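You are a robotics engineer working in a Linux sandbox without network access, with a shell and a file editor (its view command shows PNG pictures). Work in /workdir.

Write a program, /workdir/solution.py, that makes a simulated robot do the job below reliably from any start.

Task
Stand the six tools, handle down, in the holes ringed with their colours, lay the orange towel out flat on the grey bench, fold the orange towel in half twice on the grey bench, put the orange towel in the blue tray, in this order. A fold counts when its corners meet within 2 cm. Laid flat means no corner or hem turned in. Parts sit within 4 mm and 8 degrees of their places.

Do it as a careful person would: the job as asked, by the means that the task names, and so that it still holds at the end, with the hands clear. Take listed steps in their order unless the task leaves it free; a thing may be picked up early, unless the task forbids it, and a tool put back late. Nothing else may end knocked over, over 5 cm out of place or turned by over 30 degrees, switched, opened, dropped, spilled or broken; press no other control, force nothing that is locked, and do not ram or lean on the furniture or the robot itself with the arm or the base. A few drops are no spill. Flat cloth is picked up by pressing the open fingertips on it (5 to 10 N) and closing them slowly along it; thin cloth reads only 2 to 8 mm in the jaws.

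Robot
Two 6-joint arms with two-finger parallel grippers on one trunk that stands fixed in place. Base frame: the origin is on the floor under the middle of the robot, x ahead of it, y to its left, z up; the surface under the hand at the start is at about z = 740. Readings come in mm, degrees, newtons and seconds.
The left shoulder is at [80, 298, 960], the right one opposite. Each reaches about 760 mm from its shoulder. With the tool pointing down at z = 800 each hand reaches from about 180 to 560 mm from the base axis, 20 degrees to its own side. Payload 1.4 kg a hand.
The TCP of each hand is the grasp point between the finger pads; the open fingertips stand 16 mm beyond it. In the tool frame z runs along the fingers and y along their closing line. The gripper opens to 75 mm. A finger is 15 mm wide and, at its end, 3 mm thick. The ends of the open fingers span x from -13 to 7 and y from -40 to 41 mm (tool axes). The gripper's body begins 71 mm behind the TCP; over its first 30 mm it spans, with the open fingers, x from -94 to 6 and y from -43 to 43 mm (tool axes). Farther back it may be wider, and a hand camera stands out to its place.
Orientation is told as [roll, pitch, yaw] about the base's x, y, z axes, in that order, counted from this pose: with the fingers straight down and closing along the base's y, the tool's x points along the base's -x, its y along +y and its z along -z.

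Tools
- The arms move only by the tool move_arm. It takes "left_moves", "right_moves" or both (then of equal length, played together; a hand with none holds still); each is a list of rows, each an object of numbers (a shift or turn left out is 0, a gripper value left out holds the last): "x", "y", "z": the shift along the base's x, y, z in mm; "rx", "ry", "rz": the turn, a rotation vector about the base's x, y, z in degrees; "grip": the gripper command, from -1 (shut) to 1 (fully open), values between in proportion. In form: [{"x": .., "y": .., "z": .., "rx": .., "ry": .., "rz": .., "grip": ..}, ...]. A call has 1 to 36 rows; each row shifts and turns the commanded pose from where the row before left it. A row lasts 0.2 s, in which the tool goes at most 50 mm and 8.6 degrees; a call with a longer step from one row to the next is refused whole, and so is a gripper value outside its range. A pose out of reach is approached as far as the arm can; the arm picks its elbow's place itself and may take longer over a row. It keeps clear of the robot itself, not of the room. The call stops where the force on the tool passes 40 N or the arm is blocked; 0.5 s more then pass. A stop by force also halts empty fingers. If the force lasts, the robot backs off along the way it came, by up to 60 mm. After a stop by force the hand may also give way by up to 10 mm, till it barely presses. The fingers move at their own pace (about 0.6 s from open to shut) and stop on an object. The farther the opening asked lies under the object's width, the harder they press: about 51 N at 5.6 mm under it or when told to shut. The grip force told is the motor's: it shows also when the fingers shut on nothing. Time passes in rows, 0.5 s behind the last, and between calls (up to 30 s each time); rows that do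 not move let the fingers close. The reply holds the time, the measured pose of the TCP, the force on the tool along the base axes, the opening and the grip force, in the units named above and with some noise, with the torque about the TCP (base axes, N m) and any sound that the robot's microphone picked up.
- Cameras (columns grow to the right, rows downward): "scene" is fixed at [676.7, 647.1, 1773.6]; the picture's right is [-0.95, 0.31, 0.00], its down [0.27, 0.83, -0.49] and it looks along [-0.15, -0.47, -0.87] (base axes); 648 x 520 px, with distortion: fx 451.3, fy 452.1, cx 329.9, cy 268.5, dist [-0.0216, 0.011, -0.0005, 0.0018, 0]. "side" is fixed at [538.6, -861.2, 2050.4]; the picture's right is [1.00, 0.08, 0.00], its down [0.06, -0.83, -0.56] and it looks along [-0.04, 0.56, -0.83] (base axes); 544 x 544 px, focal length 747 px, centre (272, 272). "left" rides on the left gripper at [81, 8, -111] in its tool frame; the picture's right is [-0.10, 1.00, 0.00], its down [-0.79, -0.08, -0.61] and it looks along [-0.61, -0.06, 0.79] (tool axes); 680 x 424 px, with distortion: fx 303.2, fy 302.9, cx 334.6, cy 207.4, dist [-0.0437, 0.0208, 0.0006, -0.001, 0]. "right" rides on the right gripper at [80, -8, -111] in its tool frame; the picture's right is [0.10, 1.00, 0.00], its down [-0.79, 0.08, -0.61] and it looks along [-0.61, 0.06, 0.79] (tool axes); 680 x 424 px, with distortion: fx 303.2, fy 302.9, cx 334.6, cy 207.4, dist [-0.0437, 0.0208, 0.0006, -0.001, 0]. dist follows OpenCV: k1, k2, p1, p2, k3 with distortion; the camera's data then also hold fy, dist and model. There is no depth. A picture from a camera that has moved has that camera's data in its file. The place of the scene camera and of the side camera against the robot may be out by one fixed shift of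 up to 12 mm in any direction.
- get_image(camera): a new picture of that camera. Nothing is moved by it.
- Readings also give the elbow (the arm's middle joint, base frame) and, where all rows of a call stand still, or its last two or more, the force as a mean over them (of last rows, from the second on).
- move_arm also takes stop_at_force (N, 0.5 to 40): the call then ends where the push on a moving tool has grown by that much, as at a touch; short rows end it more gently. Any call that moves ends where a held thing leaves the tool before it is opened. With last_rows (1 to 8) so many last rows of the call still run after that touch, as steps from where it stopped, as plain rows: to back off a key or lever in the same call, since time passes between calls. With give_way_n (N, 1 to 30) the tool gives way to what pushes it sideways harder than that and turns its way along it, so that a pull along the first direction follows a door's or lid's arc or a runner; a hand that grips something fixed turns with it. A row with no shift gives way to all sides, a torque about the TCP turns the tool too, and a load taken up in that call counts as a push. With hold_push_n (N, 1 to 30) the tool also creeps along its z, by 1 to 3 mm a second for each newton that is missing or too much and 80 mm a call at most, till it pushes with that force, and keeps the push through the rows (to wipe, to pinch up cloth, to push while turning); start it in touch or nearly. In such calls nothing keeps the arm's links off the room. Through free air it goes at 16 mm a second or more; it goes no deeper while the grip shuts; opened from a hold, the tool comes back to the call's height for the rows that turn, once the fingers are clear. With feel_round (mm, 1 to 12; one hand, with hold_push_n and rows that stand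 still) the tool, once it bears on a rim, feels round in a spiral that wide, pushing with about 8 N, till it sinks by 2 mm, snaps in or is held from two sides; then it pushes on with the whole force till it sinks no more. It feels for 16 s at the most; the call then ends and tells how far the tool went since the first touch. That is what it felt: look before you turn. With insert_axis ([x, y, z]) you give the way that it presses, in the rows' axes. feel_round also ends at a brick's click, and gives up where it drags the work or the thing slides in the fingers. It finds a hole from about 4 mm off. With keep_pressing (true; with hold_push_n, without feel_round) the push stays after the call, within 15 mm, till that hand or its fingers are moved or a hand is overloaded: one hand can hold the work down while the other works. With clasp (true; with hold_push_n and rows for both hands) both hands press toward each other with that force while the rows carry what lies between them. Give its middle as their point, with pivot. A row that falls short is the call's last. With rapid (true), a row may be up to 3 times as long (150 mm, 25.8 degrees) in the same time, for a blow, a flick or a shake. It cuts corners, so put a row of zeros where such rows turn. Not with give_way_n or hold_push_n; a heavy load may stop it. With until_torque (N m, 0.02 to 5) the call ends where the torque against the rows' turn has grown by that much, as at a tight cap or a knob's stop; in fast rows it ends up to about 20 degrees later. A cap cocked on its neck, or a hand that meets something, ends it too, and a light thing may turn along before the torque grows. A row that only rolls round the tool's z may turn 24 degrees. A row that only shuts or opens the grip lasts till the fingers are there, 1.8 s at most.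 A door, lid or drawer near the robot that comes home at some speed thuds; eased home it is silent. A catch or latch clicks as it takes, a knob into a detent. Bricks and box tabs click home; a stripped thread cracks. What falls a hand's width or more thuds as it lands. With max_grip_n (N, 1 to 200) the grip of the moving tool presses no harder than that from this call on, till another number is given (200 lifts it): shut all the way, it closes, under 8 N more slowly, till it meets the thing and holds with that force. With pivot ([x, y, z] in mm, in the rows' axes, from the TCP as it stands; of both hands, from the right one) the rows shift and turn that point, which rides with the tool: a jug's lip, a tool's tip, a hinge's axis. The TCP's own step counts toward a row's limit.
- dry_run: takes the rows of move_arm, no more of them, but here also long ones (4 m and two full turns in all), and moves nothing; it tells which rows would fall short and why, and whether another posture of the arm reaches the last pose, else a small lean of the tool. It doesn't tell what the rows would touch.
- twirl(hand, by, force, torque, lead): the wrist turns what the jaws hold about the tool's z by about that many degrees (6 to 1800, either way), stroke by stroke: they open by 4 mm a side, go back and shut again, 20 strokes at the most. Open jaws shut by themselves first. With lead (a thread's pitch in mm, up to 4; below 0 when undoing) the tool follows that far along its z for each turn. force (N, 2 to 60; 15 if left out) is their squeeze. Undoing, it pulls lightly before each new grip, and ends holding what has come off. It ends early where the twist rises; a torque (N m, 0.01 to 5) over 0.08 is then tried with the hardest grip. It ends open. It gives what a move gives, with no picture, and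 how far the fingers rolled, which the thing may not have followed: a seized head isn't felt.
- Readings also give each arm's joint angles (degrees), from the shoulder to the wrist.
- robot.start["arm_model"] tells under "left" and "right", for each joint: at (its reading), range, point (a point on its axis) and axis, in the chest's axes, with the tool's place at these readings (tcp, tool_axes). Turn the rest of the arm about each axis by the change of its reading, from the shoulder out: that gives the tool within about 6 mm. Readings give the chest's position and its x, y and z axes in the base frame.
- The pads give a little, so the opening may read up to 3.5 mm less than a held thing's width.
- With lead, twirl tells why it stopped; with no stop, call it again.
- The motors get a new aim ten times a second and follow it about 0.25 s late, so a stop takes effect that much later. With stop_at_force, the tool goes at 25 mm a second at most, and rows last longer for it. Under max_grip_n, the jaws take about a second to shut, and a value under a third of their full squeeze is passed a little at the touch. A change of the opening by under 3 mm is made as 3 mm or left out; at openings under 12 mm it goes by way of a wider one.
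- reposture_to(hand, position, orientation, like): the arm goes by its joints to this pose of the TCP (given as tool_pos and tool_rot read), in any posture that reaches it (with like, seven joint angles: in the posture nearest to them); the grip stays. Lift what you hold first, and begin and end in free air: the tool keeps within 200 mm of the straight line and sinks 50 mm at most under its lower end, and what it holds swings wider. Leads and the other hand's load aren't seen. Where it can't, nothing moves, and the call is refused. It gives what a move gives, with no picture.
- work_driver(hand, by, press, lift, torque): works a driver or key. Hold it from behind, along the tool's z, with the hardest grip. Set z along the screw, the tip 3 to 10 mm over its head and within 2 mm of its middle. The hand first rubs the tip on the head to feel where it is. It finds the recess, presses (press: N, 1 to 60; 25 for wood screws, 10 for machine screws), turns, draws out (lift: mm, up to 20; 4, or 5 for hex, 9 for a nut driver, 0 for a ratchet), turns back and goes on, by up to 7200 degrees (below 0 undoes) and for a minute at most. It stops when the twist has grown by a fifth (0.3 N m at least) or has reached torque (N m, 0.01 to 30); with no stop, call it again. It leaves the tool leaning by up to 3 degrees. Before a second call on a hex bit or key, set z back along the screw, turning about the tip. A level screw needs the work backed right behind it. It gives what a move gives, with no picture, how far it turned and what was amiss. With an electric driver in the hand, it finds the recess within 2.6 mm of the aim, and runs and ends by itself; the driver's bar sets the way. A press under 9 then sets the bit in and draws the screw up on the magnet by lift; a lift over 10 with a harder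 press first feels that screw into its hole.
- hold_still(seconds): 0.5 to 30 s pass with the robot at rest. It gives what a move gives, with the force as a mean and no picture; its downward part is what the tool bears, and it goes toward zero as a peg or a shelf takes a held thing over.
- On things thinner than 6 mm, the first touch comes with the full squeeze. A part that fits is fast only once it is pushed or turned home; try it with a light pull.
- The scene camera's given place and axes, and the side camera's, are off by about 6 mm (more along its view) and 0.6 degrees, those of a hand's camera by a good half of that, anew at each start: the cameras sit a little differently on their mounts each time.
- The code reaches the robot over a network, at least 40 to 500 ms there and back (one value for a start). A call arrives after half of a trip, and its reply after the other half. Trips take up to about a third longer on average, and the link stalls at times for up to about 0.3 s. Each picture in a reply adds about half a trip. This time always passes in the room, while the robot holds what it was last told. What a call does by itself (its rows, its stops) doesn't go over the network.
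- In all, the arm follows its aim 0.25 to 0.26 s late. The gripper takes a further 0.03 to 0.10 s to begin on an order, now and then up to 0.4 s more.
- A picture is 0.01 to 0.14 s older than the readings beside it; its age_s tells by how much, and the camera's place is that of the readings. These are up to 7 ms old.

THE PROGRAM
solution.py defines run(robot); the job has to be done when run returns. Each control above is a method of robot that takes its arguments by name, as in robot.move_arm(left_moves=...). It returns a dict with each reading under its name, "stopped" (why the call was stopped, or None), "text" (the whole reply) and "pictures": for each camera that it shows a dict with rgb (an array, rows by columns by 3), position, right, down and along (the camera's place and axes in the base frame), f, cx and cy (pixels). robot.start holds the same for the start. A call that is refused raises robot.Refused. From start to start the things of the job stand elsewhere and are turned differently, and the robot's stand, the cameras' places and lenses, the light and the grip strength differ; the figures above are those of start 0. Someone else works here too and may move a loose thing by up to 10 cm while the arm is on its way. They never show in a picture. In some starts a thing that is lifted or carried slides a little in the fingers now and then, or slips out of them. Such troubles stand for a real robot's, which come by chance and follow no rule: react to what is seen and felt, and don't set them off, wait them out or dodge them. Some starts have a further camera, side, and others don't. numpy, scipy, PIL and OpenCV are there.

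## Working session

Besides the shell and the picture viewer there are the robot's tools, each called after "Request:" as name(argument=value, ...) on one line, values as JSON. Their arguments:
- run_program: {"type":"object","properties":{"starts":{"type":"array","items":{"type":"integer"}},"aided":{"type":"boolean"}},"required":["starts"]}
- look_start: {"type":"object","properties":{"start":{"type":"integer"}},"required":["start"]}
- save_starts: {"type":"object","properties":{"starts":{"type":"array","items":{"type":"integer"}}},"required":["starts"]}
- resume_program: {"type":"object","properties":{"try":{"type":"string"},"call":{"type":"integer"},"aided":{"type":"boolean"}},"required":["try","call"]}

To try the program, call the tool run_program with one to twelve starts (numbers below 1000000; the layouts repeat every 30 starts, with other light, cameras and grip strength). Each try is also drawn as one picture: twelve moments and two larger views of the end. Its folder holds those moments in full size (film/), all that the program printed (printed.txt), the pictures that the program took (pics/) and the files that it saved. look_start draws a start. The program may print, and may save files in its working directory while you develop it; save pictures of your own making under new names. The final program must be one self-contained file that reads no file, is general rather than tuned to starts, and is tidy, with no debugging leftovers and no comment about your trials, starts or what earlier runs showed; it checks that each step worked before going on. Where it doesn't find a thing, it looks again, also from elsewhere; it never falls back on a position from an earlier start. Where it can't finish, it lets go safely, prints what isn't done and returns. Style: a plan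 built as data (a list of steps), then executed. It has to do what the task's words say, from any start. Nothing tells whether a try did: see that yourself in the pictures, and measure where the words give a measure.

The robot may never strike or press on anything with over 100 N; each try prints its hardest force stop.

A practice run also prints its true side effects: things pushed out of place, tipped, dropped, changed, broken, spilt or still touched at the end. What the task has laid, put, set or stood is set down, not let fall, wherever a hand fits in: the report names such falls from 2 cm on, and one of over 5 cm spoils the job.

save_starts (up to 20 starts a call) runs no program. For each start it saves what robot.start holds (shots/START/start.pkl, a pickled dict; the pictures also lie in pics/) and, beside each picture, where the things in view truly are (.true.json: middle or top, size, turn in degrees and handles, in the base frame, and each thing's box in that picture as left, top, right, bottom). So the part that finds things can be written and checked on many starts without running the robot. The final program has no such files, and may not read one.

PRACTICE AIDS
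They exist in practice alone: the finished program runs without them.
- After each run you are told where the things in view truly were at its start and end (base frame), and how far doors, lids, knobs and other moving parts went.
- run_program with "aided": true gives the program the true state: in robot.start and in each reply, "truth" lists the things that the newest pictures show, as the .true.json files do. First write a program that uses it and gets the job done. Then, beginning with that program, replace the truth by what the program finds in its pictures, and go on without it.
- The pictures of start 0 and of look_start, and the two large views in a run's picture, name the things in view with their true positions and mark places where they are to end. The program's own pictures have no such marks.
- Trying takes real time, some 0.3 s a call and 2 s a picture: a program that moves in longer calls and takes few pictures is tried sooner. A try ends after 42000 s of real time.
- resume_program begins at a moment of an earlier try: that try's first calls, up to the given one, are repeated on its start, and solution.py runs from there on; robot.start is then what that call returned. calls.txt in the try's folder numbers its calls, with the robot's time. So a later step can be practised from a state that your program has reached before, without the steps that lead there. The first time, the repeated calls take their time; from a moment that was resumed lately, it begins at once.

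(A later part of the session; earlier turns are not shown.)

```bash
cd /workdir/dev/src; cat 40_arms* 50_survey*
```

```text
# ---------------------------------------------------------------- arms

FULL_OPENING = 75.0
FINGERTIPS = np.array([[5.8, -39.0, 13.5], [5.8, 39.0, 13.5]])
# How far the command must lead each joint before it moves, upward and downward in angle.
FRICTION = np.array([[0.3, 1.5, 0.85, 1.3, 1.1, 0.85], [-0.3, -1.45, -1.35, -1.3, -1.1, -0.85]])
GEAR_PLAY = np.array([0.25, 0.0, 0.0, 0.0, 0.1, 0.1])
STIFFNESS = np.array([80.0, 80.0, 80.0, 10.0, 10.0, 10.0])  # N m for one radian
JOINT_RANGE = np.array([[-170, -80, 19, -87, -87, -117], [170, 115, 172, 87, 87, 117]])
WRIST_LEAD = np.array([0.0, 0.0, 0.0, 0.6, 0.6, 0.6])  # rows by which the slow wrist is led
# Spread of an arm's errors: six joint offsets, the camera's shift and turn, the wrist's sag.
ARM_ERROR_SPREAD = np.array([1.0, 1.0, 1.2, 2.0, 2.0, 2.0, 3.5, 3.5, 3.5, 0.35, 0.35, 0.35, 0.4])

# Cuts through a finger: tool z, the x of its slanting edge, its thickness.
FINGER_CUTS = ((16, -7, 3), (-10, -29, 9), (-32, -49, 15), (-42, -65, 19), (-55, -95, 24), (-70, -97, 27))


def box_corners(low, high):
    return np.array([[x, y, z] for x in (low[0], high[0]) for y in (low[1], high[1]) for z in (low[2], high[2])], float)


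def gripper_parts(opening):
    """Convex parts of the hand, each by its corners in the tool's frame."""
    parts = [box_corners((-94, -43, -101), (6, 43, -71)), box_corners((-80, -35, -200), (-8, 35, -101)), box_corners((72, -20, -134), (96, 20, -109))]
    for side in (-1, 1):
        cuts = [[(x, side * (opening / 2 + y), z) for x in (7, edge) for y in (0, thickness)] for z, edge, thickness in FINGER_CUTS]
        parts += [np.array(a + b, float) for a, b in zip(cuts, cuts[1:])]
    return parts


@lru_cache(maxsize=None)
def gripper_points(opening, count=5):
    """Points all over the hand, in the tool's frame."""
    pairs = [(a, b) for part in gripper_parts(opening) for k, a in enumerate(part) for b in part[k + 1:]]
    return np.unique(np.round([a + s * (b - a) for a, b in pairs for s in np.linspace(0, 1, count)]), axis=0)


def body_of(side, pose, opening):
    """Centres and radii of balls that cover the hand and its arm."""
    q = inverse(side, *pose)
    (shoulder, elbow, pitch, wrist), _ = arm_chain(side, q)
    crook = elbow + rz(q[0]) @ ry(q[1] + q[2]) @ [-60, 0, 0]
    motor = wrist + rz(q[0]) @ ry(q[1:4].sum()) @ [-66, 0, 0]
    links = [(shoulder + elbow) / 2, elbow, *np.linspace(crook, pitch, 5), wrist, motor]
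    hand = pose[0] + gripper_points(5 * round(opening / 5), 3) @ pose[1].T
    return np.vstack([links, hand]), np.append([35, 45, 40, 36, 36, 38, 50, 42, 46], np.zeros(len(hand)))


class Arm:
    """One arm: what it reads, what it was told, and its calibration."""

    def __init__(self, name, start):
        self.name, self.side = name, SIDES[name]
        self.errors = np.zeros(len(ARM_ERROR_SPREAD))
        self.q, self.way = None, np.zeros(6)
        self.read(start)
        self.aim = self.q.copy()
        p, R = forward(self.side, self.q)
        C, axes = camera_pose(start['pictures'][name])
        self.given_mount = R.T @ (C - p), R.T @ axes

    def read(self, reply):
        R = Rotation.from_euler('xyz', reply[self.name + '_tool_rot'], degrees=True).as_matrix() @ hand_axes(0)
        self.note(inverse(self.side, np.array(reply[self.name + '_tool_pos']), R))
        self.width, self.posture = reply[self.name + '_gripper_width'], list(reply[self.name + '_joint angles'])
        self.force = np.array(reply.get(self.name + '_mean force', reply[self.name + '_ft_force']))

    def read_picture(self, picture):
        C, axes = camera_pose(picture)
        R = axes @ self.given_mount[1].T
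        self.note(inverse(self.side, C - R @ self.given_mount[0], R))

    def note(self, q):
        if self.q is not None:
            self.way = np.clip(self.way + (q - self.q) / np.maximum(GEAR_PLAY, 0.2), -1, 1)
        self.q = q

    def true_joints(self, q, way=0.0, errors=None):
        errors = self.errors if errors is None else errors
        reach = UPPER_ARM * np.sin(np.radians(q[1])) + FOREARM * np.sin(np.radians(q[1] + q[2] - ELBOW_BEND))
        sag = np.array([0, 0.0013 * (reach - 300), 0, (0.9 + errors[12]) * np.sin(np.radians(q[1:4].sum())), 0, 0])
        return q + errors[:6] + sag - GEAR_PLAY * way

    def joints_for(self, pose):
        q = inverse(self.side, *pose)
        return 2 * q - self.true_joints(q)

    def slack(self, pose):
        q = self.joints_for(pose)
        return slack(q) if q[2] > ELBOW_BEND + 3 else q[2] - 24 - length(forward(self.side, self.true_joints(q))[0] - pose[0]) / 3

    @property
    def pose(self):
        return forward(self.side, self.true_joints(self.q, self.way))

    def mount(self, errors=None):
        return nudged(self.given_mount, (self.errors if errors is None else errors)[6:12])

    def camera(self, pose=None, errors=None):
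        (p, R), (C, axes) = pose or self.pose, self.mount(errors)
        return p + R @ C, R @ axes

    def tool_for(self, camera):
        C, axes = self.mount()
        R = camera[1] @ axes.T
        return camera[0] - R @ C, R

    def hide_gripper(self, view):
        """Marks the fingers and the gripper's body as not to be read in this hand's picture."""
        half = self.width / 2
        parts = [[(x, y, z) for x, z in ((9, -69), (-90, -69), (9, -90)) for y in (-60, 60)]]
        for s in (-1, 1):
            parts.append([(x, s * (half + y), z) for x, z, thick in ((8, 17, 4), (-5, 17, 4), (8, -8, 7), (-22, -8, 7)) for y in (-0.5, thick)])
            parts.append([(x, s * (half + y), z) for x, z, thick in ((8, -8, 7), (-22, -8, 7), (9, -50, 19), (9, -70, 21), (-72, -70, 21))
                          for y in (-0.5, thick)])
        for part in parts:
            hull = cv2.convexHull(np.round(view.project(part, self.mount())).astype(np.int32))
            cv2.fillConvexPoly(view.free, hull, 0)
        view.free = cv2.erode(view.free, np.ones((3, 3)))

    def lean_for(self, q, force):
        """How far the command must lie beyond the joints for the tool to push with this force."""
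        return np.degrees(np.degrees(jacobian(self.side, q)[:3].T @ force / 1000) / STIFFNESS)

    def aims(self, track):
        """Commands, one for each row, that take the joints along a track in spite of their friction."""
        where, lead, out = self.q.copy(), np.clip(self.aim - self.q, FRICTION[1], FRICTION[0]), []
        for k, q in enumerate(track):
            step = q - where
            moves = abs(step) > 0.12
            lead = np.where(moves, np.where(step > 0, FRICTION[0], FRICTION[1]), lead)
            where = np.where(moves, q, where)
            out.append(where + lead + WRIST_LEAD * (track[min(k + 1, len(track) - 1)] - q))
        return out


def pose_between(a, b, share):
    return a[0] + share * (b[0] - a[0]), turn(share * turn_of(b[1] @ a[1].T)) @ a[1]


class Rig:
    """Both arms and all cameras."""

    def __init__(self, robot):
        self.robot = robot
        self.arms = {name: Arm(name, robot.start) for name in SIDES}
        self.left, self.right = self.arms['left'], self.arms['right']
        self.fixed = {name: camera_pose(p) for name, p in robot.start['pictures'].items() if name not in SIDES}
        self.stopped = None

    def other(self, arm):
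        return self.right if arm is self.left else self.left

    def look(self, name):
        picture = self.robot.get_image(camera=name)['pictures'][name]
        if name in self.fixed:
            return View(name, picture, self.fixed[name])
        arm = self.arms[name]
        arm.read_picture(picture)
        view = View(name, picture, arm.camera())
        view.joints = arm.q, arm.way
        arm.hide_gripper(view)
        return view

    def play(self, aims, grips=None, rest=0, **options):
        """Sends joint commands, a list for each arm, as rows; grips lists an opening (mm) or None for each of them.

        Commands that the robot finds out of reach are left out."""
        grips, count = grips or {}, len(next(iter(aims.values())))
        aims = {arm: np.clip(track, *JOINT_RANGE) for arm, track in aims.items()}
        rows, owners = {arm: [] for arm in aims}, []
        last = {arm: forward(arm.side, arm.aim) for arm in aims}
        for k in range(count):
            poses = {arm: forward(arm.side, aims[arm][k]) for arm in aims}
            steps = {arm: np.append(poses[arm][0] - last[arm][0], turn_of(poses[arm][1] @ last[arm][1].T)) for arm in aims}
            parts = 1 + int(max(max(length(s[:3]) / 49, length(s[3:]) / 8.5) for s in steps.values()) / (3 if options.get('rapid') else 1))
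            for arm in aims:
                row = dict(zip(('x', 'y', 'z', 'rx', 'ry', 'rz'), (steps[arm] / parts).tolist()))
                if arm in grips and grips[arm][k] is not None:
                    row['grip'] = float(np.clip(2 * grips[arm][k] / FULL_OPENING - 1, -1, 1))
                rows[arm] += [row] * parts
            last, owners = poses, owners + [k] * parts
        for first in range(0, len(owners) + rest, 36):
            try:
                reply = self.robot.move_arm(**{arm.name + '_moves': (rows[arm] + [{}] * rest)[first:first + 36] for arm in aims}, **options)
            except self.robot.Refused as refusal:
                raise Failure('a move was refused: %s' % refusal)
            self.take(reply)
            short = [int(number) for key in reply if 'out of reach' in key for number in re.findall(r'\d+', str(reply[key]))[:1]]
            if self.stopped or short:
                break
        stopped = self.stopped
        for arm in aims:
            arm.aim = np.clip(arm.q, *JOINT_RANGE) if stopped or short else aims[arm][-1]
            if short and not stopped or arm.posture[3] < ELBOW_BEND:
                self.restate(arm)
        self.stopped = stopped
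        if short and not stopped:
            k = owners[min(first + min(short), len(owners)) - 1] + 2
            if k < count:
                return self.play({arm: aims[arm][k:] for arm in aims}, {arm: grips[arm][k:] for arm in grips}, rest, **options)
        return not self.stopped

    def take(self, reply):
        self.stopped = reply['stopped']
        for arm in self.arms.values():
            arm.read(reply)

    def restate(self, arm):
        """Rows only tell changes; this gives an arm's command anew as a whole, with the elbow bent the usual way."""
        p, R = forward(arm.side, arm.aim)
        angles = Rotation.from_matrix(R @ hand_axes(0).T).as_euler('xyz', degrees=True)
        like = np.array(arm.posture)
        like[[1, 3, 4]] = arm.aim[1:4]
        try:
            self.take(self.robot.reposture_to(hand=arm.name, position=p.tolist(), orientation=angles.tolist(), like=like.tolist()))
        except self.robot.Refused as refusal:
            print('The %s arm keeps its command: %s' % (arm.name, refusal))
            LOG('TROUBLE refused', refusal)

    def tracks(self, paths, speed, straight=True):
        """Joint tracks, row by row, through the waypoints of each arm; all arms pass their waypoints together, with no speed given one in each row."""
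        poses = {arm: [arm.pose, *path] for arm, path in paths.items()}
        joints = {arm: np.array([arm.joints_for(pose) for pose in poses[arm]]) for arm in paths}
        rows = np.max([[1 + int(max(length(b[0] - a[0]) / (0.2 * speed), length(turn_of(b[1] @ a[1].T)) / 6.5, abs(step).max() / 7)) if speed else 1
                        for a, b, step in zip(poses[arm], poses[arm][1:], np.diff(joints[arm], axis=0))] for arm in paths], axis=0)
        legs = [(k, (row + 1) / count) for k, count in enumerate(rows) for row in range(count)]
        return {arm: [arm.joints_for(pose_between(poses[arm][k], poses[arm][k + 1], s)) if straight else q[k] + s * (q[k + 1] - q[k]) for k, s in legs]
                for arm, q in joints.items()}

    def move(self, paths, speed=160.0, straight=True, openings=None, rest=1, push=None):
        """Moves the arms through their waypoints, setting the openings at the outset and pushing as told all along."""
        aims, options = {}, {} if speed else {'rapid': True}
        for arm, track in self.tracks(paths, speed, straight).items():
            aims[arm] = [a + (0 if push is None else arm.lean_for(q, push)) for a, q in zip(arm.aims(track), track)]
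        grips = {arm: [opening] * len(aims[arm]) for arm, opening in (openings or {}).items()}
        return self.play(aims, grips, rest, **options)

    def grip(self, arms, openings, rest=0, **options):
        """Takes the fingers through a list of openings, one for each row, with the arms at rest."""
        return self.play({arm: [arm.aim] * len(openings) for arm in arms}, {arm: openings for arm in arms}, rest, **options)

    def settle(self, goals, tolerance=1.5, point=np.zeros(3), weights=(1, 1, 1), tries=5, swing=True):
        """Works the joints free of their friction until a point of each tool is at its goal; tells the largest miss."""
        for attempt in range(tries + 1):
            aims, worst = {}, 0.0
            for arm, goal in goals.items():
                p, R = arm.pose
                miss = np.append((goal[0] + goal[1] @ point - p - R @ point) * weights, turn_of(goal[1] @ R.T))
                worst = max(worst, length(miss[:3]))
                if length(miss[:3]) < tolerance and length(miss[3:]) < 1.5 + tolerance / 2:
                    continue
                J = jacobian(arm.side, arm.q)
                J[:3] = (J[:3] + np.radians(np.cross(J[3:].T, R @ point)).T) * np.array(weights)[:, None]
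                free, scale = np.array([swing] + [True] * 5), np.array([1, 1, 1, 0.6, 0.6, 0.6])
                for _ in range(2):
                    A = J * scale[:, None] * free
                    step = np.linalg.solve(A.T @ A + np.diag([0.6, 0.6, 0.6, 0.05, 0.05, 0.02]), A.T @ (miss * scale))
                    free = abs(step) > [0.12, 0.15, 0.15, 0.05, 0.05, 0.3]
                lead = arm.aim - arm.q
                needed = np.where(step > 0, FRICTION[0], FRICTION[1]) * 0.9
                needed = np.where(lead / needed > 0.75, lead, needed)
                aims[arm] = [arm.q + np.where(free, step + needed, 0.6 * lead)]
            if not aims or attempt == tries:
                break
            self.play(aims, rest=2)
        return worst


# ---------------------------------------------------------------- what stands on the bench

PLATFORM = (0, 0, 828), (168, 435, 35)  # middle and half size of the slab that the arms stand on
TRAY_HALF, TRAY_WALL, TRAY_TOP, TRAY_FLOOR = np.array([150.0, 120.0]), 6.0, 30.0, 4.0


def box_gap(points, centre, half):
    outside = abs(points - centre) - half
    return length(np.maximum(outside, 0)) + np.minimum(outside.max(-1), 0)


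def tool_gap(points, handle):
    end, axis = handle
    s = np.clip((points - end) @ axis, 0, TOOL_LENGTH)
    return length(points - end - np.outer(s, axis)) - np.where(s > HANDLE_LENGTH + 15, HEAD_RADIUS, HANDLE_RADIUS)


def level_pose(xy, yaw):
    return at_height(xy, BENCH), rz(yaw)


class Fixture:
    """A rigid thing with a frame of its own, which pictures of its edges keep up to date."""
    middle = np.zeros(3)

    def __init__(self, pose):
        self.pose = pose

    @property
    def yaw(self):
        return heading(self.pose[1][:, 0])

    def to_base(self, points):
        return self.pose[0] + np.asarray(points, float) @ self.pose[1].T

    def to_local(self, points):
        return (np.asarray(points, float) - self.pose[0]) @ self.pose[1]

    def placed(self, pose):
        return chain(self.pose, pose)

    def anchor(self, view, guesses=()):
        """The thing's frame as the view shows it, or None; it is sought where it was and at the guessed frames."""
        trials = [(self.pose, 3.0, 0.5, (6, 4, 3, 2)), (self.pose, 4.0, 0.5, (16, 10, 6, 4, 3, 2))]
        trials += [(guess, 12.0, 1.5, (12, 8, 5, 3, 2)) for guess in guesses]
        best = (None, None, 0, 0.0)
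        for frame, shift, twist, reaches in trials:
            fit = fit_camera(view, chain(undo(frame), view.pose), np.repeat([shift, twist], 3), self.edges, reaches)
            best = max(best, fit, key=lambda f: f[2])
            if best[3] > 0.85:
                break
        pose, _, agree, share = best
        frame = chain(view.pose, undo(pose)) if agree >= 22 and share > 0.5 else None
        LOG('   anchor', type(self).__name__, view.name, agree, share, frame and frame[0] + frame[1] @ self.middle - self.to_base(self.middle))
        if frame and agree >= 50:
            R = rz(heading(frame[1][:, 0]))
            self.pose = frame[0] + (frame[1] - R) @ self.middle, R
        return frame


class Board(Fixture):
    """The board: which tool belongs in which notch, and where the tools lie that do not stand yet."""

    def __init__(self, pose, notches):
        super().__init__(pose)
        self.notches = notches
        self.lying = {colour: self.in_notch(colour) for colour in COLOURS}

    def in_notch(self, colour):
        return np.array([NOTCH_X[self.notches[colour]], HANDLE_END_Y, NOTCH_Z]), np.array([0.0, -1.0, 0.0])

    def edges(self, eye):
        return board_edges(eye, self.lying)

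    def gap(self, points, but=None):
        points = self.to_local(points)
        return np.min([box_gap(points, (0, 0, 0), (*BOARD_HALF, BOARD_TOP))] + [box_gap(points, (-40, y, 0), (130, 4, RAIL_TOP)) for y in RAIL_Y]
                      + [tool_gap(points, handle) for colour, handle in self.lying.items() if colour != but], axis=0)


class Stand(Fixture):
    """The stand, in the frame that the board has while the stand is at its place on it."""
    middle = np.array([STAND_X, 0.0, STAND_TOP])

    def __init__(self, pose, rings):
        super().__init__(pose)
        self.rings, self.filled = rings, set()

    def hole(self, colour):
        return hole_place(self.rings[colour])

    def in_hole(self, colour):
        return self.hole(colour) - HOLE_DEPTH * UP, UP

    def edges(self, eye):
        return stand_edges(eye, self.rings)

    def gap(self, points):
        points = self.to_local(points)
        return np.min([box_gap(points, (STAND_X, 0, 0), (*STAND_HALF, STAND_TOP))] + [tool_gap(points, self.in_hole(c)) for c in self.filled], axis=0)


class Tray(Fixture):
    """The tray, in a frame on the bench under its middle, x along its length; its place is x, y and heading."""

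    def __init__(self, place):
        super().__init__(level_pose(place, place[2]))
        self.place, self.corners = np.array(place, float), rectangle(self.pose[0], place[2], TRAY_HALF)

    def is_near(self, other, distance, angle):
        return length(self.pose[0] - other.pose[0]) < distance and abs(wrap(self.yaw - other.yaw, 180)) < angle

    def gap(self, points):
        points = self.to_local(points)
        wall = abs(box_gap(points[:, :2], 0, TRAY_HALF - TRAY_WALL / 2)) - TRAY_WALL / 2
        return np.maximum(wall, points[:, 2] - TRAY_TOP)


class Scene:
    """The robot and all that is known about the bench."""

    def __init__(self, robot):
        self.rig = Rig(robot)
        self.board = self.stand = self.tray = None
        self.workplace = np.array([260.0, 0.0])  # the middle of the flat towel's near hem
        self.tray_moved = np.zeros(3)  # the shift and turn that the robot has given the tray
        self.tray_booked = None  # the tray as it was last seen from afar; close views place it a little differently
        self.tray_touched = False  # whether the robot may have moved it since
        self.towel = None  # its corners, while it lies flat or folded
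        self.pickups = 0  # how often it was taken up as a heap
        self.holds = {}  # for each hand with cloth, its axes while the cloth runs from it along the base's x

    def book_tray(self):
        if self.tray_touched:
            self.tray_moved += self.tray.place - self.tray_booked.place
            self.tray_moved[2] = wrap(self.tray_moved[2], 180)
        self.tray_booked, self.tray_touched = self.tray, False

    @property
    def tray_home(self):
        """The tray as it would stand without the robot's doing."""
        return Tray(self.tray_booked.place - self.tray_moved)

    def gap(self, points, but=None):
        """How far each point is from the rigid things on the bench."""
        return np.min([self.board.gap(points, but)] + [thing.gap(points) for thing in (self.stand, self.tray) if thing and thing is not but], axis=0)

    def clearance(self, points, but=None):
        """The least distance of these points from the bench and the rigid things on it."""
        return min(points[:, 2].min() - BENCH, self.gap(points, but).min())

    def room(self, arm, pose, opening, other=None, but=None):
        """The least distance of an arm from the things, the robot and the other arm; the fingertips may touch the bench."""
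        centres, radii = body_of(arm.side, pose, opening)
        gaps = np.minimum(self.gap(centres, but), box_gap(centres, *PLATFORM))
        behind_tips = (centres - pose[0]) @ pose[1][:, 2] < -20
        room = min((gaps - radii).min(), centres[behind_tips, 2].min() - BENCH)
        if other is not None:
            others, sizes = body_of(-arm.side, other, 45)
            apart = cdist(centres, others) - radii[:, None] - sizes
            room = min(room, apart.min() - 6, apart[1:4].min() - 20, apart[:, 1:4].min() - 20)
        return room


# ---------------------------------------------------------------- finding the board and calibrating on it

def viewing_pose(arm, target, distance, yaw, roll=0.0):
    """A hand pose that shows the target in the free upper half of the picture, as nearly from above as the arm allows."""
    for lean in range(0, 70, 4):
        R = hand_axes(yaw, lean, roll)
        pose = target - distance * R @ unit([-0.43, 0, 0.9]) - R @ arm.mount()[0], R
        if arm.slack(pose) > 6 and pose[0][0] > 200 and pose[0][2] > BENCH + 120:
            return pose
    return None


def sight_board(view, board, stand):
    """The camera's pose against the untouched board from this picture alone, with its information matrix, or None."""
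    marks = {c: np.array([end + s * axis for s in np.linspace(8, HANDLE_LENGTH - 8, 8)] + [stand.hole(c) + 10 * along(a) for a in range(0, 360, 60)])
             for c, (end, axis) in board.lying.items() if c != 'black'}
    pose = align_colours(view, chain(undo(board.pose), view.pose), marks)
    for spread, reaches in (((10.0, 1.5), (8, 5, 3) if view.name in SIDES else (4, 3)), ((30.0, 4.0), (3, 2))):
        pose, information, agree, share = fit_camera(view, pose, np.repeat(spread, 3), lambda eye: np.hstack([board.edges(eye), stand.edges(eye)]), reaches)
    LOG('  sight', view.name, agree, share)
    return (pose, information) if agree > 70 and share > 0.7 else None


def calibrate(rig, place, sightings, fingertips):
    """Fits the board's place, the arms' errors and the fixed cameras to all sightings of the board at once."""
    names = list(rig.arms) + list(rig.fixed)
    spreads = [ARM_ERROR_SPREAD if name in rig.arms else np.repeat([6.0, 0.5], 3) for name in names]
    cuts = np.cumsum([3] + [len(s) for s in spreads])[:-1]
    floor = np.diag(np.repeat([0.7, 0.15], 3) ** 2)
    weights = [np.linalg.cholesky(np.linalg.inv(3 * np.linalg.inv(information) + floor)).T for _, _, information in sightings]

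    def misfit(x):
        place, *errors = np.split(x, cuts)
        errors, trial = dict(zip(names, errors)), undo(level_pose(place, place[2]))
        out = [x[3:] / np.concatenate(spreads)]
        for (view, seen, _), weight in zip(sightings, weights):
            e = errors[view.name]
            if view.name in rig.arms:
                arm = rig.arms[view.name]
                pose = chain(trial, arm.camera(forward(arm.side, arm.true_joints(*view.joints, e)), e))
            else:
                pose = chain(trial, nudged(view.pose, e))
            out.append(weight @ np.append(pose[0] - seen[0], turn_of(pose[1] @ seen[1].T)))
        for view, tips in fingertips:
            out.append((view.project(FINGERTIPS, rig.arms[view.name].mount(errors[view.name])) - tips).ravel() / 0.8)
        return np.concatenate(out)

    solved = least_squares(misfit, np.append(place, np.zeros(sum(map(len, spreads)))), loss='soft_l1', f_scale=2.0, max_nfev=25)
    misses = length(solved.fun[len(solved.x) - 3:][:6 * len(sightings)].reshape(-1, 6))
    if misses.max() > 8 and len(sightings) > 6:
        return calibrate(rig, place, [s for s, miss in zip(sightings, misses) if miss < misses.max()], fingertips)
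    place, *errors = np.split(solved.x, cuts)
    return level_pose(place, place[2]), dict(zip(names, errors)), solved.fun


def rest_pose(arm):
    """Raised at its own side, out of the cameras' and the other arm's way."""
    return np.array([260.0, 400.0 * arm.side, 1020.0]), hand_axes(25 * arm.side, 20)


def look_at(rig, arm, target, distance, swerve=0.0):
    """A picture of the target from above by this hand, or None if it is out of the arm's range."""
    poses = (viewing_pose(arm, target, distance, heading(target - arm_base(arm.side)) + swerve - more * arm.side) for more in (0, 45, 90))
    pose = next((pose for pose in poses if pose), None)
    if pose is None:
        return None
    rig.move({arm: [raised(arm.pose, max(pose[0][2] - arm.pose[0][2], 0)), (at_height(pose[0], max(pose[0][2], BENCH + 215)), pose[1])]}, straight=False, rest=4)
    return rig.look(arm.name)


def withdraw(rig):
    """Raises both hands and takes them to their rest."""
    rig.move({arm: [raised(arm.pose, max(BENCH + 215 - arm.pose[0][2], 0))] for arm in rig.arms.values()}, rest=0)
    rig.move({arm: [rest_pose(arm)] for arm in rig.arms.values()}, straight=False, rest=3)


# Looks at the board by each hand: the place along it, the distance, the hand's heading and its roll.
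SURVEY_SHOTS = {'left': ((-20, 330, 0, 0), (20, 260, -45, 10), (60, 250, 30, -12), (-60, 260, 85, 0), (10, 250, 70, -25), (0, 280, 110, 15)),
                'right': ((-20, 430, 55, 0), (30, 380, 25, 20), (0, 380, 95, -10), (-30, 420, 75, 15), (0, 400, 45, -15), (20, 330, 65, 5))}


def locate_board(rig):
    """The rough frame of the board, from the fixed cameras and, if need be, from several places of the left hand."""
    views = [rig.look(name) for name in list(rig.fixed) + ['left']]
    for xy in ((430, 280), (430, 80), (560, 400), None):
        place, yaw, score = max((search_board(view) for view in views), key=lambda found: found[2])
        if score > 0.45 or xy is None and score > 0.3:
            return level_pose(place, yaw), views
        views += [view for view in [xy and look_at(rig, rig.left, at_height(xy, BENCH), 400)] if view]
    raise Failure('the tool board is not in view')


def survey(scene):
    """Finds the board, reads its colours, looks at it from several sides with each hand, and calibrates."""
    rig = scene.rig
    rig.move({arm: [rest_pose(arm)] for arm in rig.arms.values()}, straight=False, openings=dict.fromkeys(rig.arms.values(), FULL_OPENING), rest=3)
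    for attempt in range(3):
        frame, views = locate_board(rig)
        for arm in (rig.right, rig.left):
            for x, distance, yaw, roll in SURVEY_SHOTS[arm.name]:
                pose = viewing_pose(arm, frame[0] + frame[1] @ [x, 0, NOTCH_Z], distance - 25 * attempt, yaw + 7 * attempt, roll)
                if pose is not None:
                    rig.move({arm: [pose]}, straight=False, rest=4)
                    views.append(rig.look(arm.name))
            if arm is rig.right:
                rig.move({arm: [rest_pose(arm)]}, straight=False)
        if learn_from(scene, views) or attempt == 2 and scene.board:
            return
        withdraw(rig)
    raise Failure('the tool board cannot be made out')


def learn_from(scene, views):
    """Reads the colours' order and calibrates; tells whether each hand saw the board often enough."""
    rig = scene.rig
    found = [(view, *search_board(view)) for view in views if view.name == 'left']
    place = np.median([(*xy, yaw) for _, xy, yaw, _ in found], axis=0)
    amounts = sum(score * (length(xy - place[:2]) < 25) * read_colours(view, xy, yaw) for view, xy, yaw, score in found)
    board, stand = Board(level_pose(place, place[2]), assign_colours(amounts[:, :6])), Stand(None, assign_colours(amounts[:, 6:]))
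    sightings = [(view, *seen) for view in views for seen in [sight_board(view, board, stand)] if seen]
    counts = [sum(view.name == name for view, _, _ in sightings) for name in SIDES]
    if counts[0] < 2:
        return False
    fingertips = []
    for arm in rig.arms.values():
        own = [view for view in views if view.name == arm.name]
        tips = find_fingertips(own) if len(own) > 3 else None
        if tips is not None and length(tips - own[0].project(FINGERTIPS, arm.given_mount)).max() < 30:
            fingertips.append((own[0], tips))
    board.pose, errors, fun = calibrate(rig, place, sightings, fingertips)
    stand.pose, scene.board, scene.stand = board.pose, board, stand
    for name, error in errors.items():
        if name in rig.arms:
            rig.arms[name].errors = error
        else:
            rig.fixed[name] = nudged(rig.fixed[name], error)
    LOG('survey', len(views), ''.join(v.name[0] for v, _, _ in sightings), len(fingertips), board.pose[0], board.yaw, 'cost', (fun ** 2).sum(), len(fun), errors)
    return min(counts) >= 3
```

```bash
cd /workdir/dev/src; cat 60_tools* 65_reach*
```

```text
# ---------------------------------------------------------------- standing the tools
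# A handle is given as (end, axis): the middle of its free end, and the direction from there to the head.

GRASP_LEAN, GRASP_OPENING, LET_GO_OPENING = 22.0, 34.0, 26.0
# A handle that meets the near rim slides in as the wrist yields, one on the far rim jams: so aim a little short.
HOLE_AIM = np.array([-0.6, 0.0, 0.0])


def handle_in(frame, handle):
    return frame[0] + frame[1] @ handle[0], frame[1] @ handle[1]


def handle_scores(views, colour, ends, axes, first=2.0):
    """For each of many handles, how well the views show its colour on it, from first on, and none around it: 1 at best."""
    s = np.arange(first, HANDLE_LENGTH - 1, 3.0)
    total = count = 0
    for view in views:
        mask = cv2.GaussianBlur(colour_mask(view, colour).astype(np.float32), (0, 0), 0.8)
        side = unit(np.cross(axes, ends - view.pose[0]))[:, None]

        def amount(image, stations, offsets):
            return sum(sample(image, view.project(ends[:, None] + stations[:, None] * axes[:, None] + o * side)).sum(1) for o in offsets) / len(offsets)

        shown = amount(view.free, s, (-3.5, 0, 3.5))
        beyond = np.array([-3.0, -6, -9, HANDLE_LENGTH + 4, HANDLE_LENGTH + 8])[0 if first < 5 else 3:]
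        total = total + 1.5 * amount(mask, s, (-3.5, 0, 3.5)) - 0.5 * shown - amount(mask, s, (-10, 10)) - amount(mask, beyond, (0,))
        count = count + shown
    return total / max(count.max(), 8)


def fit_handle(views, colour, handle, frame, spread, with_end=True):
    """Fits a handle to the edges in the views; spread tells its freedom in the frame's axes. Also tells the share of edges that agree."""
    middle = handle[0] + HANDLE_LENGTH / 2 * handle[1]

    def trial(x):
        axis = turn(frame @ x[3:]) @ handle[1]
        return middle + frame @ x[:3] - HANDLE_LENGTH / 2 * axis, axis

    def edges_in(view, x):
        outline = Outline()
        outline.handle(*trial(x), view.pose[0], colour, 20, with_end)
        return outline.arrays()

    x = np.zeros(6)
    for reach in (7, 4, 3, 2):
        matches = [match_edges(view, view.pose, edges_in(view, x), reach, reach > 2) for view in views]

        def misfit(y):
            across = np.concatenate([((view.project(edges_in(view, y)[0][found]) - uv) * normal).sum(1)
                                     for view, (uv, normal, found) in zip(views, matches)]) / max(reach / 5, 0.5)
            return np.concatenate([np.sign(across) * np.sqrt(np.log1p(across ** 2)), y / spread])

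        solved = least_squares(misfit, x, method='lm', max_nfev=60)
        x = solved.x
    in_view = sum(view.sees(edges_in(view, x)[0]).sum() for view in views)
    return trial(x), (abs(solved.fun[:-6]) < 1.3).sum() / max(in_view, 20)


def lying_handle(views, colour, middle, yaw):
    """The handle that lies near this middle and heading, from two views or more; or None."""
    rng = np.random.default_rng(0)
    mean, spread = np.array([*middle, yaw, 0.0]), np.array([9, 9, 12, 6, 7.0])
    for _ in range(6):
        x = mean + spread * rng.standard_normal((1200, 5))
        axes = np.column_stack([np.cos(np.radians(x[:, 3])), np.sin(np.radians(x[:, 3])), np.tan(np.radians(x[:, 4]))])
        axes = unit(axes)
        scores = handle_scores(views, colour, x[:, :3] - HANDLE_LENGTH / 2 * axes, axes)
        elite = x[np.argsort(scores)[-40:]]
        mean, spread = elite.mean(0), 1.3 * elite.std(0) + 0.2
    k = scores.argmax()
    middle, axis = x[k, :3], axes[k]

    def head_shows(way):
        line = middle + np.outer(np.arange(4.0, 32, 2) + HANDLE_LENGTH / 2, way)
        side = 17 * unit(np.cross(way, UP))
        shown = [sample(v.lab, v.project(np.array([line - side / 6, line, line + side / 6, line - side, line + side]))) for v in views]
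        return np.mean([length(s[:3, None] - s[None, 3:]).min(1).mean() for s in shown])

    axis = max((axis, -axis), key=head_shows)
    (end, axis), share = fit_handle(views, colour, (middle - HANDLE_LENGTH / 2 * axis, axis), np.eye(3), np.full(6, 3.0))
    LOG('  candidate', middle, yaw, scores[k], share, end, axis * 57.3)
    above_bench = min(end[2], end[2] + HANDLE_LENGTH * axis[2]) > BENCH - 4
    return (end, axis) if scores[k] > 0.45 and share > 0.55 and above_bench else None


def find_fixtures(scene):
    """Looks for the stand and the board anew; returns the views."""
    rig, board, stand = scene.rig, scene.board, scene.stand
    withdraw(rig)
    views = [rig.look(name) for name in rig.fixed]
    found = set()
    for fixture, shift, swerve in ((stand, 0, 20), (board, 0, -20), (stand, -90, 40), (stand, 90, -30)):
        if fixture not in found:
            view = look_at(rig, rig.left, fixture.to_base(fixture.middle + [0, shift, 0]), 360, swerve)
            if view:
                views.append(view)
                if stand.anchor(view, [level_pose(*search_stand(view, stand.rings))]):
                    found.add(stand)
                if board.anchor(view, [stand.pose, level_pose(*search_board(view)[:2])]):
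                    found.add(board)
    if stand not in found:
        raise Failure('the stand is not in view')
    return views


def likely_places(scene, colour, views):
    """Middles and headings at which a tool may lie: in its notch, where the views show its colour, and where further views do."""
    end, axis = handle_in(scene.board.pose, scene.board.in_notch(colour))
    yield end + HANDLE_LENGTH / 2 * axis, heading(axis)
    plan, marks = Plan((120, -200), (860, 560), 4.0), [[(s, 0, 0) for s in np.linspace(-48, 48, 13)]]
    for further in ((), ((350, 50), (600, 50), (350, 430), (600, 430))):
        views = views + [view for xy in further for view in [look_at(scene.rig, scene.rig.left, at_height(xy, BENCH), 400)] if view]
        layers = {z: standing_out(plan, views, [colour], z, 1.0) for z in (7, 19, 31, 43)}
        for _ in range(3):
            (_, xy, yaw), z = max(((best_match(plan, [layer], marks, range(0, 180, 8)), z) for z, layer in layers.items()), key=lambda b: b[0][0])
            yield at_height(xy, BENCH + z), yaw
            for layer in layers.values():
                layer[length(plan.xy - xy) < 40] = 0


def find_tool(scene, colour, views):
    """Finds a tool that is not where it was, by looking at the likely places from close by."""
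    rig, board = scene.rig, scene.board
    board.lying.pop(colour, None)
    for middle, yaw in likely_places(scene, colour, views):
        close = [view for swerve in (-40, 40) for view in [look_at(rig, rig.left, middle, 270, swerve)] if view]
        handle = len(close) == 2 and lying_handle(close, colour, middle, yaw)
        if handle:
            board.lying[colour] = handle_in(undo(board.pose), handle)
            return
    raise Failure('it is nowhere to be seen')


def plan_grasp(scene, colour, handle, stations):
    """The hand's pose that takes this handle with most room and reach, with the camera toward the handle's end; or None."""
    end, axis = handle
    level = along(heading(axis))
    points = np.vstack([gripper_points(GRASP_OPENING), gripper_points(2 * HANDLE_RADIUS)])
    best = (-4.0, None)
    for roll in (0, -8, 8, -16, 16, -24, 24, -34, 34):
        tilt = swing_onto(level, axis) @ turn(roll * level)
        R = tilt @ hand_axes(heading(axis), -GRASP_LEAN)
        for station in stations:
            for height in (4, 7, 10, 12):
                pose = end + station * axis + height * tilt @ UP, R
                reach = min(scene.rig.left.slack(raised(pose, up)) for up in (0, 60))
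                if reach > 2:
                    room = scene.clearance(pose[0] + points @ R.T, but=colour)
                    merit = min(room, 3.5) + 0.2 * min(reach, 10) - 0.03 * abs(roll) - 0.3 * height + 0.06 * (station - stations[0])
                    best = max(best, (merit, pose, room, reach, roll, station, height), key=lambda b: b[0])
    LOG('  grasp', best[0], *best[2:])
    return best[1]


def holds_tool(arm):
    return 7 < arm.width < 16


def take_tool(scene, colour):
    """Picks up a lying tool; returns its handle in the hand's frame."""
    rig, board, arm = scene.rig, scene.board, scene.rig.left
    end, axis = handle = handle_in(board.pose, board.lying[colour])
    grasp = (plan_grasp(scene, colour, handle, (50, 56, 62, 68))
             or plan_grasp(scene, colour, (end + HANDLE_LENGTH * axis, -axis), (48, 54, 60)))
    if grasp is None:
        raise Failure('the hand cannot get at it')
    held = handle_in(undo(grasp), handle)
    hover = raised(grasp, 55)
    above = at_height(hover[0], max(hover[0][2] + 40, min(arm.pose[0][2], BENCH + 170))), hover[1]
    rig.move({arm: [above], rig.right: [rest_pose(rig.right)]}, straight=False, openings={arm: GRASP_OPENING}, rest=0)
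    rig.move({arm: [hover]}, rest=3)
    view = rig.look('left')
    if abs(board.lying[colour][0] - board.in_notch(colour)[0]).max() < 8:
        handle = handle_in(board.anchor(view) or board.pose, board.lying[colour])
    seen, share = fit_handle([view], colour, handle, rz(heading(axis)), np.array([8, 3, 0.5, 0.3, 0.3, 2.0]))
    score = handle_scores([view], colour, seen[0][None], seen[1][None])[0]
    LOG('  lying', seen[0] - handle[0], seen[1] * 57.3, share, score)
    if share < 0.5 or score < 0.25:
        raise Failure('it has moved')
    R = swing_onto(axis, seen[1]) @ grasp[1]
    grasp = seen[0] - R @ held[0], R
    rig.move({arm: [raised(grasp, 25)]}, speed=90, rest=2)
    rig.settle({arm: raised(grasp, 25)}, 2.0, weights=(1, 1, 0.4))
    rig.move({arm: [grasp]}, speed=50, rest=2)
    LOG('  settled', rig.settle({arm: grasp}, 1.3), arm.pose[0] - grasp[0])
    rig.grip([arm], [24, 16, 0], rest=2)
    end, axis = handle_in(undo(arm.pose), seen)
    del board.lying[colour]
    rig.move({arm: [raised(grasp, 25)]}, speed=60, rest=0)
    if not holds_tool(arm):
        raise Failure('it is not in the fingers')
    return end * [1, 0, 1], unit(axis * [1, 0, 1])


def lay_tool_back(scene, colour, held):
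    """Lays the held tool into its notch and lets go."""
    rig, board, arm = scene.rig, scene.board, scene.rig.left
    end, axis = handle_in(board.pose, board.in_notch(colour))
    R = hand_axes(heading(axis) + (180 if held[1][0] > 0 else 0), -GRASP_LEAN)
    R = swing_onto(R @ held[1], axis) @ R
    R = max((turn(roll * axis) @ R for roll in (0, -12, 12, -24, 24)), key=lambda R: min(arm.slack((end - R @ held[0], R)), 8))
    goal = end + 2 * UP - R @ held[0], R
    rig.move({arm: [raised(arm.pose, max(BENCH + 150 - arm.pose[0][2], 0)), raised(goal, 110)]}, straight=False, rest=0)
    for height in (25, 0):
        rig.move({arm: [raised(goal, height)]}, speed=70, rest=2)
        rig.settle({arm: raised(goal, height)}, 2.0, tries=2)
    rig.grip([arm], [18, GRASP_OPENING], rest=2)
    rig.move({arm: [raised(goal, 70)]})
    board.lying[colour] = board.in_notch(colour)


def watching_pose(scene, colour):
    """Where the right hand sees a hole from the side, past the tools that stand."""
    stand, arm = scene.stand, scene.rig.right
    target, R = stand.to_base(stand.hole(colour) + 20 * UP), hand_axes(stand.yaw + 58, 50)
    poses = [(target - distance * R @ unit([-0.43, 0, 0.9]) - R @ arm.mount()[0], R) for distance in range(300, 520, 20)]
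    return next((pose for pose in poses if arm.slack(pose) > 5), rest_pose(arm))


def upright_pose(held, end):
    """The hand's pose, in the stand's frame, that holds the tool upright with its handle's end at this place."""
    R = hand_axes(0, 90 - GRASP_LEAN)
    R = swing_onto(R @ held[1], UP) @ R
    return end - R @ held[0], R


def measure_held(scene, colour, held):
    """Looks at the held tool with both hands; returns its handle in the hand's frame, and the stand's frame if the left hand saw it."""
    rig, stand, arm = scene.rig, scene.stand, scene.rig.left
    views = [rig.look('right'), rig.look('left')]
    if not holds_tool(arm):
        raise Failure('it has slipped out of the fingers')
    DUMP('held', ([copy.deepcopy(v) for v in views], stand, held, colour, arm))
    aside = stand.anchor(views[0])
    if aside is None:
        raise Failure('the stand has moved')
    frame = stand.anchor(views[1])
    views[0].pose = chain(frame or aside, chain(undo(aside), views[0].pose))
    parts = [arm.pose[0] + part @ arm.pose[1].T for part in gripper_parts(arm.width + 2)]
    ring = stand.to_base([stand.hole(colour) + (RING_RADIUS + 1) * along(a) for a in range(0, 360, 30)])
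    views[0].hide(parts + [ring])
    views[1].hide([np.vstack(parts[3:6] + parts[8:11]), ring])
    slips = np.array([(angle, slide) for angle in range(-30, 31, 2) for slide in range(-30, 31, 2)])
    ends, axes = np.array([handle_in((arm.pose[0], arm.pose[1] @ ry(a)), (held[0] + s * held[1], held[1])) for a, s in slips]).transpose(1, 0, 2)
    scores = handle_scores(views, colour, ends, axes) - 0.002 * abs(slips).sum(1)
    k = scores.argmax()
    seen, share = fit_handle(views, colour, (ends[k], axes[k]), arm.pose[1], np.array([3, 1.5, 3, 1.5, 4, 1.5]))
    found = handle_in(undo(arm.pose), seen)
    over = handle_in(undo(frame or aside), seen)
    LOG('  measured', scores[k], share, found[0], found[1] * 57.3, 'over hole', over[0] - stand.hole(colour), over[1] * 57.3, frame is None)
    if scores[k] < 0.25:
        raise Failure('it does not sit in the fingers as it should')
    return found, frame


def aim_at_hole(scene, colour, held):
    """Looks and corrects until the handle's end is just over its hole."""
    rig, stand, arm = scene.rig, scene.stand, scene.rig.left
    aim = stand.hole(colour) + HOLE_AIM
    for attempt in range(7):
        held, seen = measure_held(scene, colour, held)
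        frame = seen or stand.pose
        end, axis = handle_in(undo(frame), handle_in(arm.pose, held))
        miss = end - aim
        near = length(axis[:2]) < 0.04 and miss[2] < 12
        if seen and near and abs(miss[0]) < 1.8 + 0.1 * attempt and abs(miss[1]) < 1.0 + 0.1 * attempt:
            break
        goal = chain(frame, upright_pose(held, aim + 6 * UP))
        fine = near and length(miss[:2]) < 5
        if not fine:
            rig.move({arm: [raised(goal, max(miss[2] - 14, 0)), goal]}, speed=50, rest=2)
        rig.settle({arm: goal}, 0.7 if fine else 1.0, held[0], (1, 1, 0.4), swing=not fine)
    return held, frame


def lower_into_hole(scene, colour, held, frame):
    """Lowers the handle to the bottom of the hole, as far as the hand has room; tells whether it went in."""
    rig, arm = scene.rig, scene.rig.left
    aim, above = scene.stand.hole(colour) + HOLE_AIM, arm.pose

    def miss():
        return handle_in(undo(frame), handle_in(arm.pose, held))[0] - aim

    def pose_at(ahead, depth):
        return above[0] + frame[1] @ [ahead - first[0], 0, -depth - first[2]], above[1]

    first = miss()
    for ahead, depth in ((0, 8), (-3, 9), (0, 13)):
        rig.move({arm: [pose_at(ahead, depth)]}, speed=25, rest=2)
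        LOG('  down', depth, miss(), arm.force)
        if miss()[2] < -5.5:
            break
    else:
        rig.move({arm: [raised(above, 3)]}, speed=40, rest=2)
        return False
    points = gripper_points(LET_GO_OPENING) @ above[1].T
    deepest = next((d for d in np.arange(HOLE_DEPTH - 1, 18, -1) if scene.clearance(pose_at(0, d)[0] + points) > 2.5), 18)
    for depth in (17, deepest):
        rig.move({arm: [pose_at(0.4, depth)]}, speed=25, rest=2)
    LOG('  down', depth, miss(), arm.force)
    return miss()[2] < -12


def put_in_hole(scene, colour, held):
    """Turns the held tool upright, sets it down in its hole, and backs away."""
    rig, stand, arm = scene.rig, scene.stand, scene.rig.left
    hole, watch = stand.hole(colour), watching_pose(scene, colour)
    rig.move({arm: [raised(arm.pose, max(BENCH + 115 - arm.pose[0][2], 0))] + [stand.placed(upright_pose(held, hole + way)) for way in ([-65, 0, 50], 25 * UP)],
              rig.right: [rig.right.pose, pose_between(rig.right.pose, watch, 0.6), watch]}, speed=120, rest=3)
    for _ in range(4):
        held, frame = aim_at_hole(scene, colour, held)
        if lower_into_hole(scene, colour, held, frame):
            break
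    else:
        raise Failure('it does not go into its hole')
    rig.grip([arm], [17, LET_GO_OPENING], rest=2)
    (p, R), back = arm.pose, -along(stand.yaw)
    rig.move({arm: [(p + 35 * back + 16 * UP, R), (p + 70 * back + 70 * UP, R)]}, speed=70, rest=1)


def stands_in_hole(scene, colour, view):
    frame = scene.stand.anchor(view)
    if frame is None:
        return False
    end, axis = handle_in(frame, scene.stand.in_hole(colour))
    axes = unit(axis + [(x, y, 0) for x in (-0.03, 0, 0.03) for y in (-0.03, 0, 0.03)])
    score = handle_scores([view], colour, np.tile(end, (len(axes), 1)), axes, HOLE_DEPTH + 4).max()
    LOG('  STANDS', colour, score, [(o['tilt'], o['foot_top_z'][0]) for n, o in _STATE['truth'].items() if n.startswith(colour + ' ') and 'tray' not in n])
    return score > 0.5


def stand_tool(scene, colour, trouble=None):
    """Stands one tool in its hole, looking for things anew whenever they are not as expected."""
    rig, arm = scene.rig, scene.rig.left
    held = None
    for attempt in range(6):
        try:
            if trouble:
                views = find_fixtures(scene)
                if held and not holds_tool(arm):
                    held = None
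                if held and attempt >= 3:
                    held = lay_tool_back(scene, colour, held)
                if not held:
                    rig.move({arm: [rest_pose(arm)], rig.right: [watching_pose(scene, colour)]}, straight=False, openings={arm: FULL_OPENING}, rest=3)
                    if stands_in_hole(scene, colour, rig.look('right')):
                        break
                    rig.move({rig.right: [rest_pose(rig.right)]}, straight=False)
                    find_tool(scene, colour, views)
            held = held or take_tool(scene, colour)
            if held[1][0] > 0:
                held = lay_tool_back(scene, colour, held)
                held = take_tool(scene, colour)
            put_in_hole(scene, colour, held)
            held = None
            if stands_in_hole(scene, colour, rig.look('right')):
                break
            raise Failure('it does not stand in its hole')
        except TROUBLES as failure:
            trouble = failure
            LOG('TROUBLE', colour, failure, '' if isinstance(failure, Failure) else traceback.format_exc())
    else:
        if held and holds_tool(arm):
            lay_tool_back(scene, colour, held)
        raise trouble
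    scene.stand.filled.add(colour)


def check_tools(scene):
    """Looks whether all tools still stand, and sees to those that do not seem to."""
    rig, stand = scene.rig, scene.stand
    middle = min(COLOURS, key=lambda colour: abs(stand.hole(colour)[1]))
    travel(scene, {rig.left: rest_pose(rig.left), rig.right: watching_pose(scene, middle)})
    view = rig.look('right')
    for colour in [colour for colour in COLOURS if not stands_in_hole(scene, colour, view)]:
        stand.filled.discard(colour)
        stand_tool(scene, colour, Failure('it does not stand any more'))


# ---------------------------------------------------------------- choosing poses and ways that are clear

ROOM_WANTED, SLACK_WANTED = 9.0, 7.0


def tips_at(point, R):
    """The pose in which the ends of the fingers are at this point, with their lowest corner at its height."""
    return point - 16 * R[:, 2] + 7 * abs(R[2, 0]) * UP, R


def tips_of(pose):
    return pose[0] - tips_at(np.zeros(3), pose[1])[0]


def yaw_of(R):
    """The heading that the hand has once it is set upright."""
    return wrap(heading((swing_onto(R[:, 2], -UP) @ R)[:, 1]) - 90)


def cheapest(scene, arm, options, opening, other, lifts=(0,), but=None):
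    """The cost and pose of the best of the options (cost, pose); want of reach or room, at each of the lifts, adds to the cost."""
    best = (np.inf, None)
    for cost, pose in sorted(options, key=lambda option: option[0]):
        if cost >= best[0]:
            break
        cost += 10 * max(SLACK_WANTED - min(arm.slack(raised(pose, lift)) for lift in lifts), 0) ** 1.5 + 6 * max(abs(arm.joints_for(pose)[4]) - 55, 0)
        if cost < best[0]:
            cost += 6 * max(ROOM_WANTED - min(scene.room(arm, raised(pose, lift), opening, other, but) for lift in lifts), 0) ** 1.5
            best = min(best, (cost, pose), key=lambda b: b[0])
    return best


def nearest_pose(scene, arm, point, R, opening, other=None, last=None, most_change=180):
    """The cost and pose with the fingertips at the point that is turned least from R, and from the last one, yet in reach and clear."""
    out, options = heading(point - arm_base(arm.side)), []
    for lean in range(-16, 90, 8):
        for roll in (0, -15, 15, -30, 30):
            tilt = turn(roll * along(out)) @ turn(-lean * along(out + 90))
            for swerve in range(-90, 91, 15):
                axes = tilt @ rz(swerve) @ R
                change = 0 if last is None else np.degrees(np.arccos(np.clip((np.trace(axes @ last.T) - 1) / 2, -1, 1)))
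                options.append((abs(swerve) + 0.5 * abs(lean) + 0.8 * abs(roll) + 0.3 * change + 4 * max(change - most_change, 0), tips_at(point, axes)))
    return cheapest(scene, arm, options, opening, other)


def free_pose(scene, arm, *wish):
    cost, pose = nearest_pose(scene, arm, *wish)
    if cost > 400:
        raise Failure('the %s hand has no room or reach there' % arm.name)
    return pose


def holds_cloth(arm):
    return 1.0 < arm.width < 22


def find_way(scene, goals, openings):
    """The room to spare and the waypoints of a way that is high and wide enough to be clear."""
    rig = scene.rig
    widths = {arm: max(arm.width, openings.get(arm, 0)) for arm in goals}
    best = (-np.inf, None)
    for height, apart in ((70, 0), (70, 50), (130, 0), (130, 60), (200, 0), (200, 100), (270, 0), (270, 140)):
        paths = {arm: [] for arm in goals}
        for arm, goal in goals.items():
            other = rig.other(arm)
            for pose, beside in ((arm.pose, other.pose), (goal, goals.get(other, other.pose))):
                tips = tips_of(pose)
                away = apart * along(heading(tips - tips_of(beside))) * (length(tips - tips_of(beside)) < 350)
                paths[arm].append(nearest_pose(scene, arm, at_height(tips + away, max(tips[2], BENCH + height)), pose[1], widths[arm])[1])
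            paths[arm].append(goal)
        poses = {arm: [forward(arm.side, arm.true_joints(q)) for q in track] for arm, track in rig.tracks(paths, 160, straight=False).items()}
        rooms = [min(scene.room(arm, poses[arm][k], widths[arm], poses[rig.other(arm)][k] if len(goals) > 1 else rig.other(arm).pose) for arm in goals)
                 for k in range(len(next(iter(poses.values()))))]
        best = max(best, (min(rooms) - min(rooms[0], rooms[-1], 2 * ROOM_WANTED), paths), key=lambda b: b[0])
        if best[0] > -3:
            break
    LOG('   travel', height, apart, best[0], min(rooms))
    return best


def travel(scene, goals, openings=None, rest=3):
    """Takes hands to their goals; if there is no clear way, empty hands first go to their rest, one after the other."""
    rig, openings = scene.rig, openings or {}
    spare, paths = find_way(scene, goals, openings)
    idle = [arm for arm in rig.arms.values() if not holds_cloth(arm)]
    while spare < -12 and idle:
        ways = {arm: find_way(scene, {arm: rest_pose(arm)}, {}) for arm in idle}
        arm = max(idle, key=lambda arm: ways[arm][0])
        idle.remove(arm)
        rig.move(ways[arm][1], straight=False, rest=2)
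        spare, paths = find_way(scene, goals, openings)
    if spare < -25:
        raise Failure('there is no clear way for the arms')
    arrived = rig.move(paths, straight=False, openings=openings, rest=rest)
    if not arrived and 'held thing left' in rig.stopped:
        arrived = rig.move(find_way(scene, goals, openings)[1], straight=False, openings=openings, rest=rest)
    if not arrived or rest and any(length(arm.pose[0] - goal[0]) > 70 for arm, goal in goals.items()):
        raise Failure('an arm does not get through')


def free_poses(scene, places, last, most_change=180):
    """Free poses for hands that are to be at their places at the same time; last gives both hands' poses before."""
    poses = dict(last)
    for checked in (False, True) if len(places) > 1 else (True,):
        for arm, place in places.items():
            poses[arm] = free_pose(scene, arm, *place, arm.width, poses[scene.rig.other(arm)] if checked else None, last[arm][1], most_change)
    return poses


def carry(scene, ways, speed=130.0, rest=1):
    """Takes the fingertips straight through points, each with the axes that the hand should have there."""
    rig = scene.rig
    last = {arm: arm.pose for arm in rig.arms.values()}
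    ways = {arm: [(tips_of(arm.pose), arm.pose[1])] + way for arm, way in ways.items()}
    paths = {arm: [] for arm in ways}
    for k in range(1, len(next(iter(ways.values())))):
        steps = 1 + bool(speed) * int(max(max(length(way[k][0] - way[k - 1][0]) / 110, length(turn_of(way[k][1] @ way[k - 1][1].T)) / 40) for way in ways.values()))
        for share in np.arange(1, steps + 1) / steps:
            last = free_poses(scene, {arm: pose_between(way[k - 1], way[k], share) for arm, way in ways.items()}, last, 180 if speed else 17)
            for arm in ways:
                paths[arm].append(last[arm])
    LOG('   carry', {arm.name[0]: ' '.join('%d/%d/%d/%d' % (yaw_of(p[1]), np.degrees(np.arccos(np.clip(-p[1][2, 2], -1, 1))), arm.slack(p), scene.room(arm, p, arm.width, paths[rig.other(arm)][k] if len(paths) > 1 else None)) for k, p in enumerate(path)) for arm, path in paths.items()})
    return rig.move(paths, speed, rest=rest)
```

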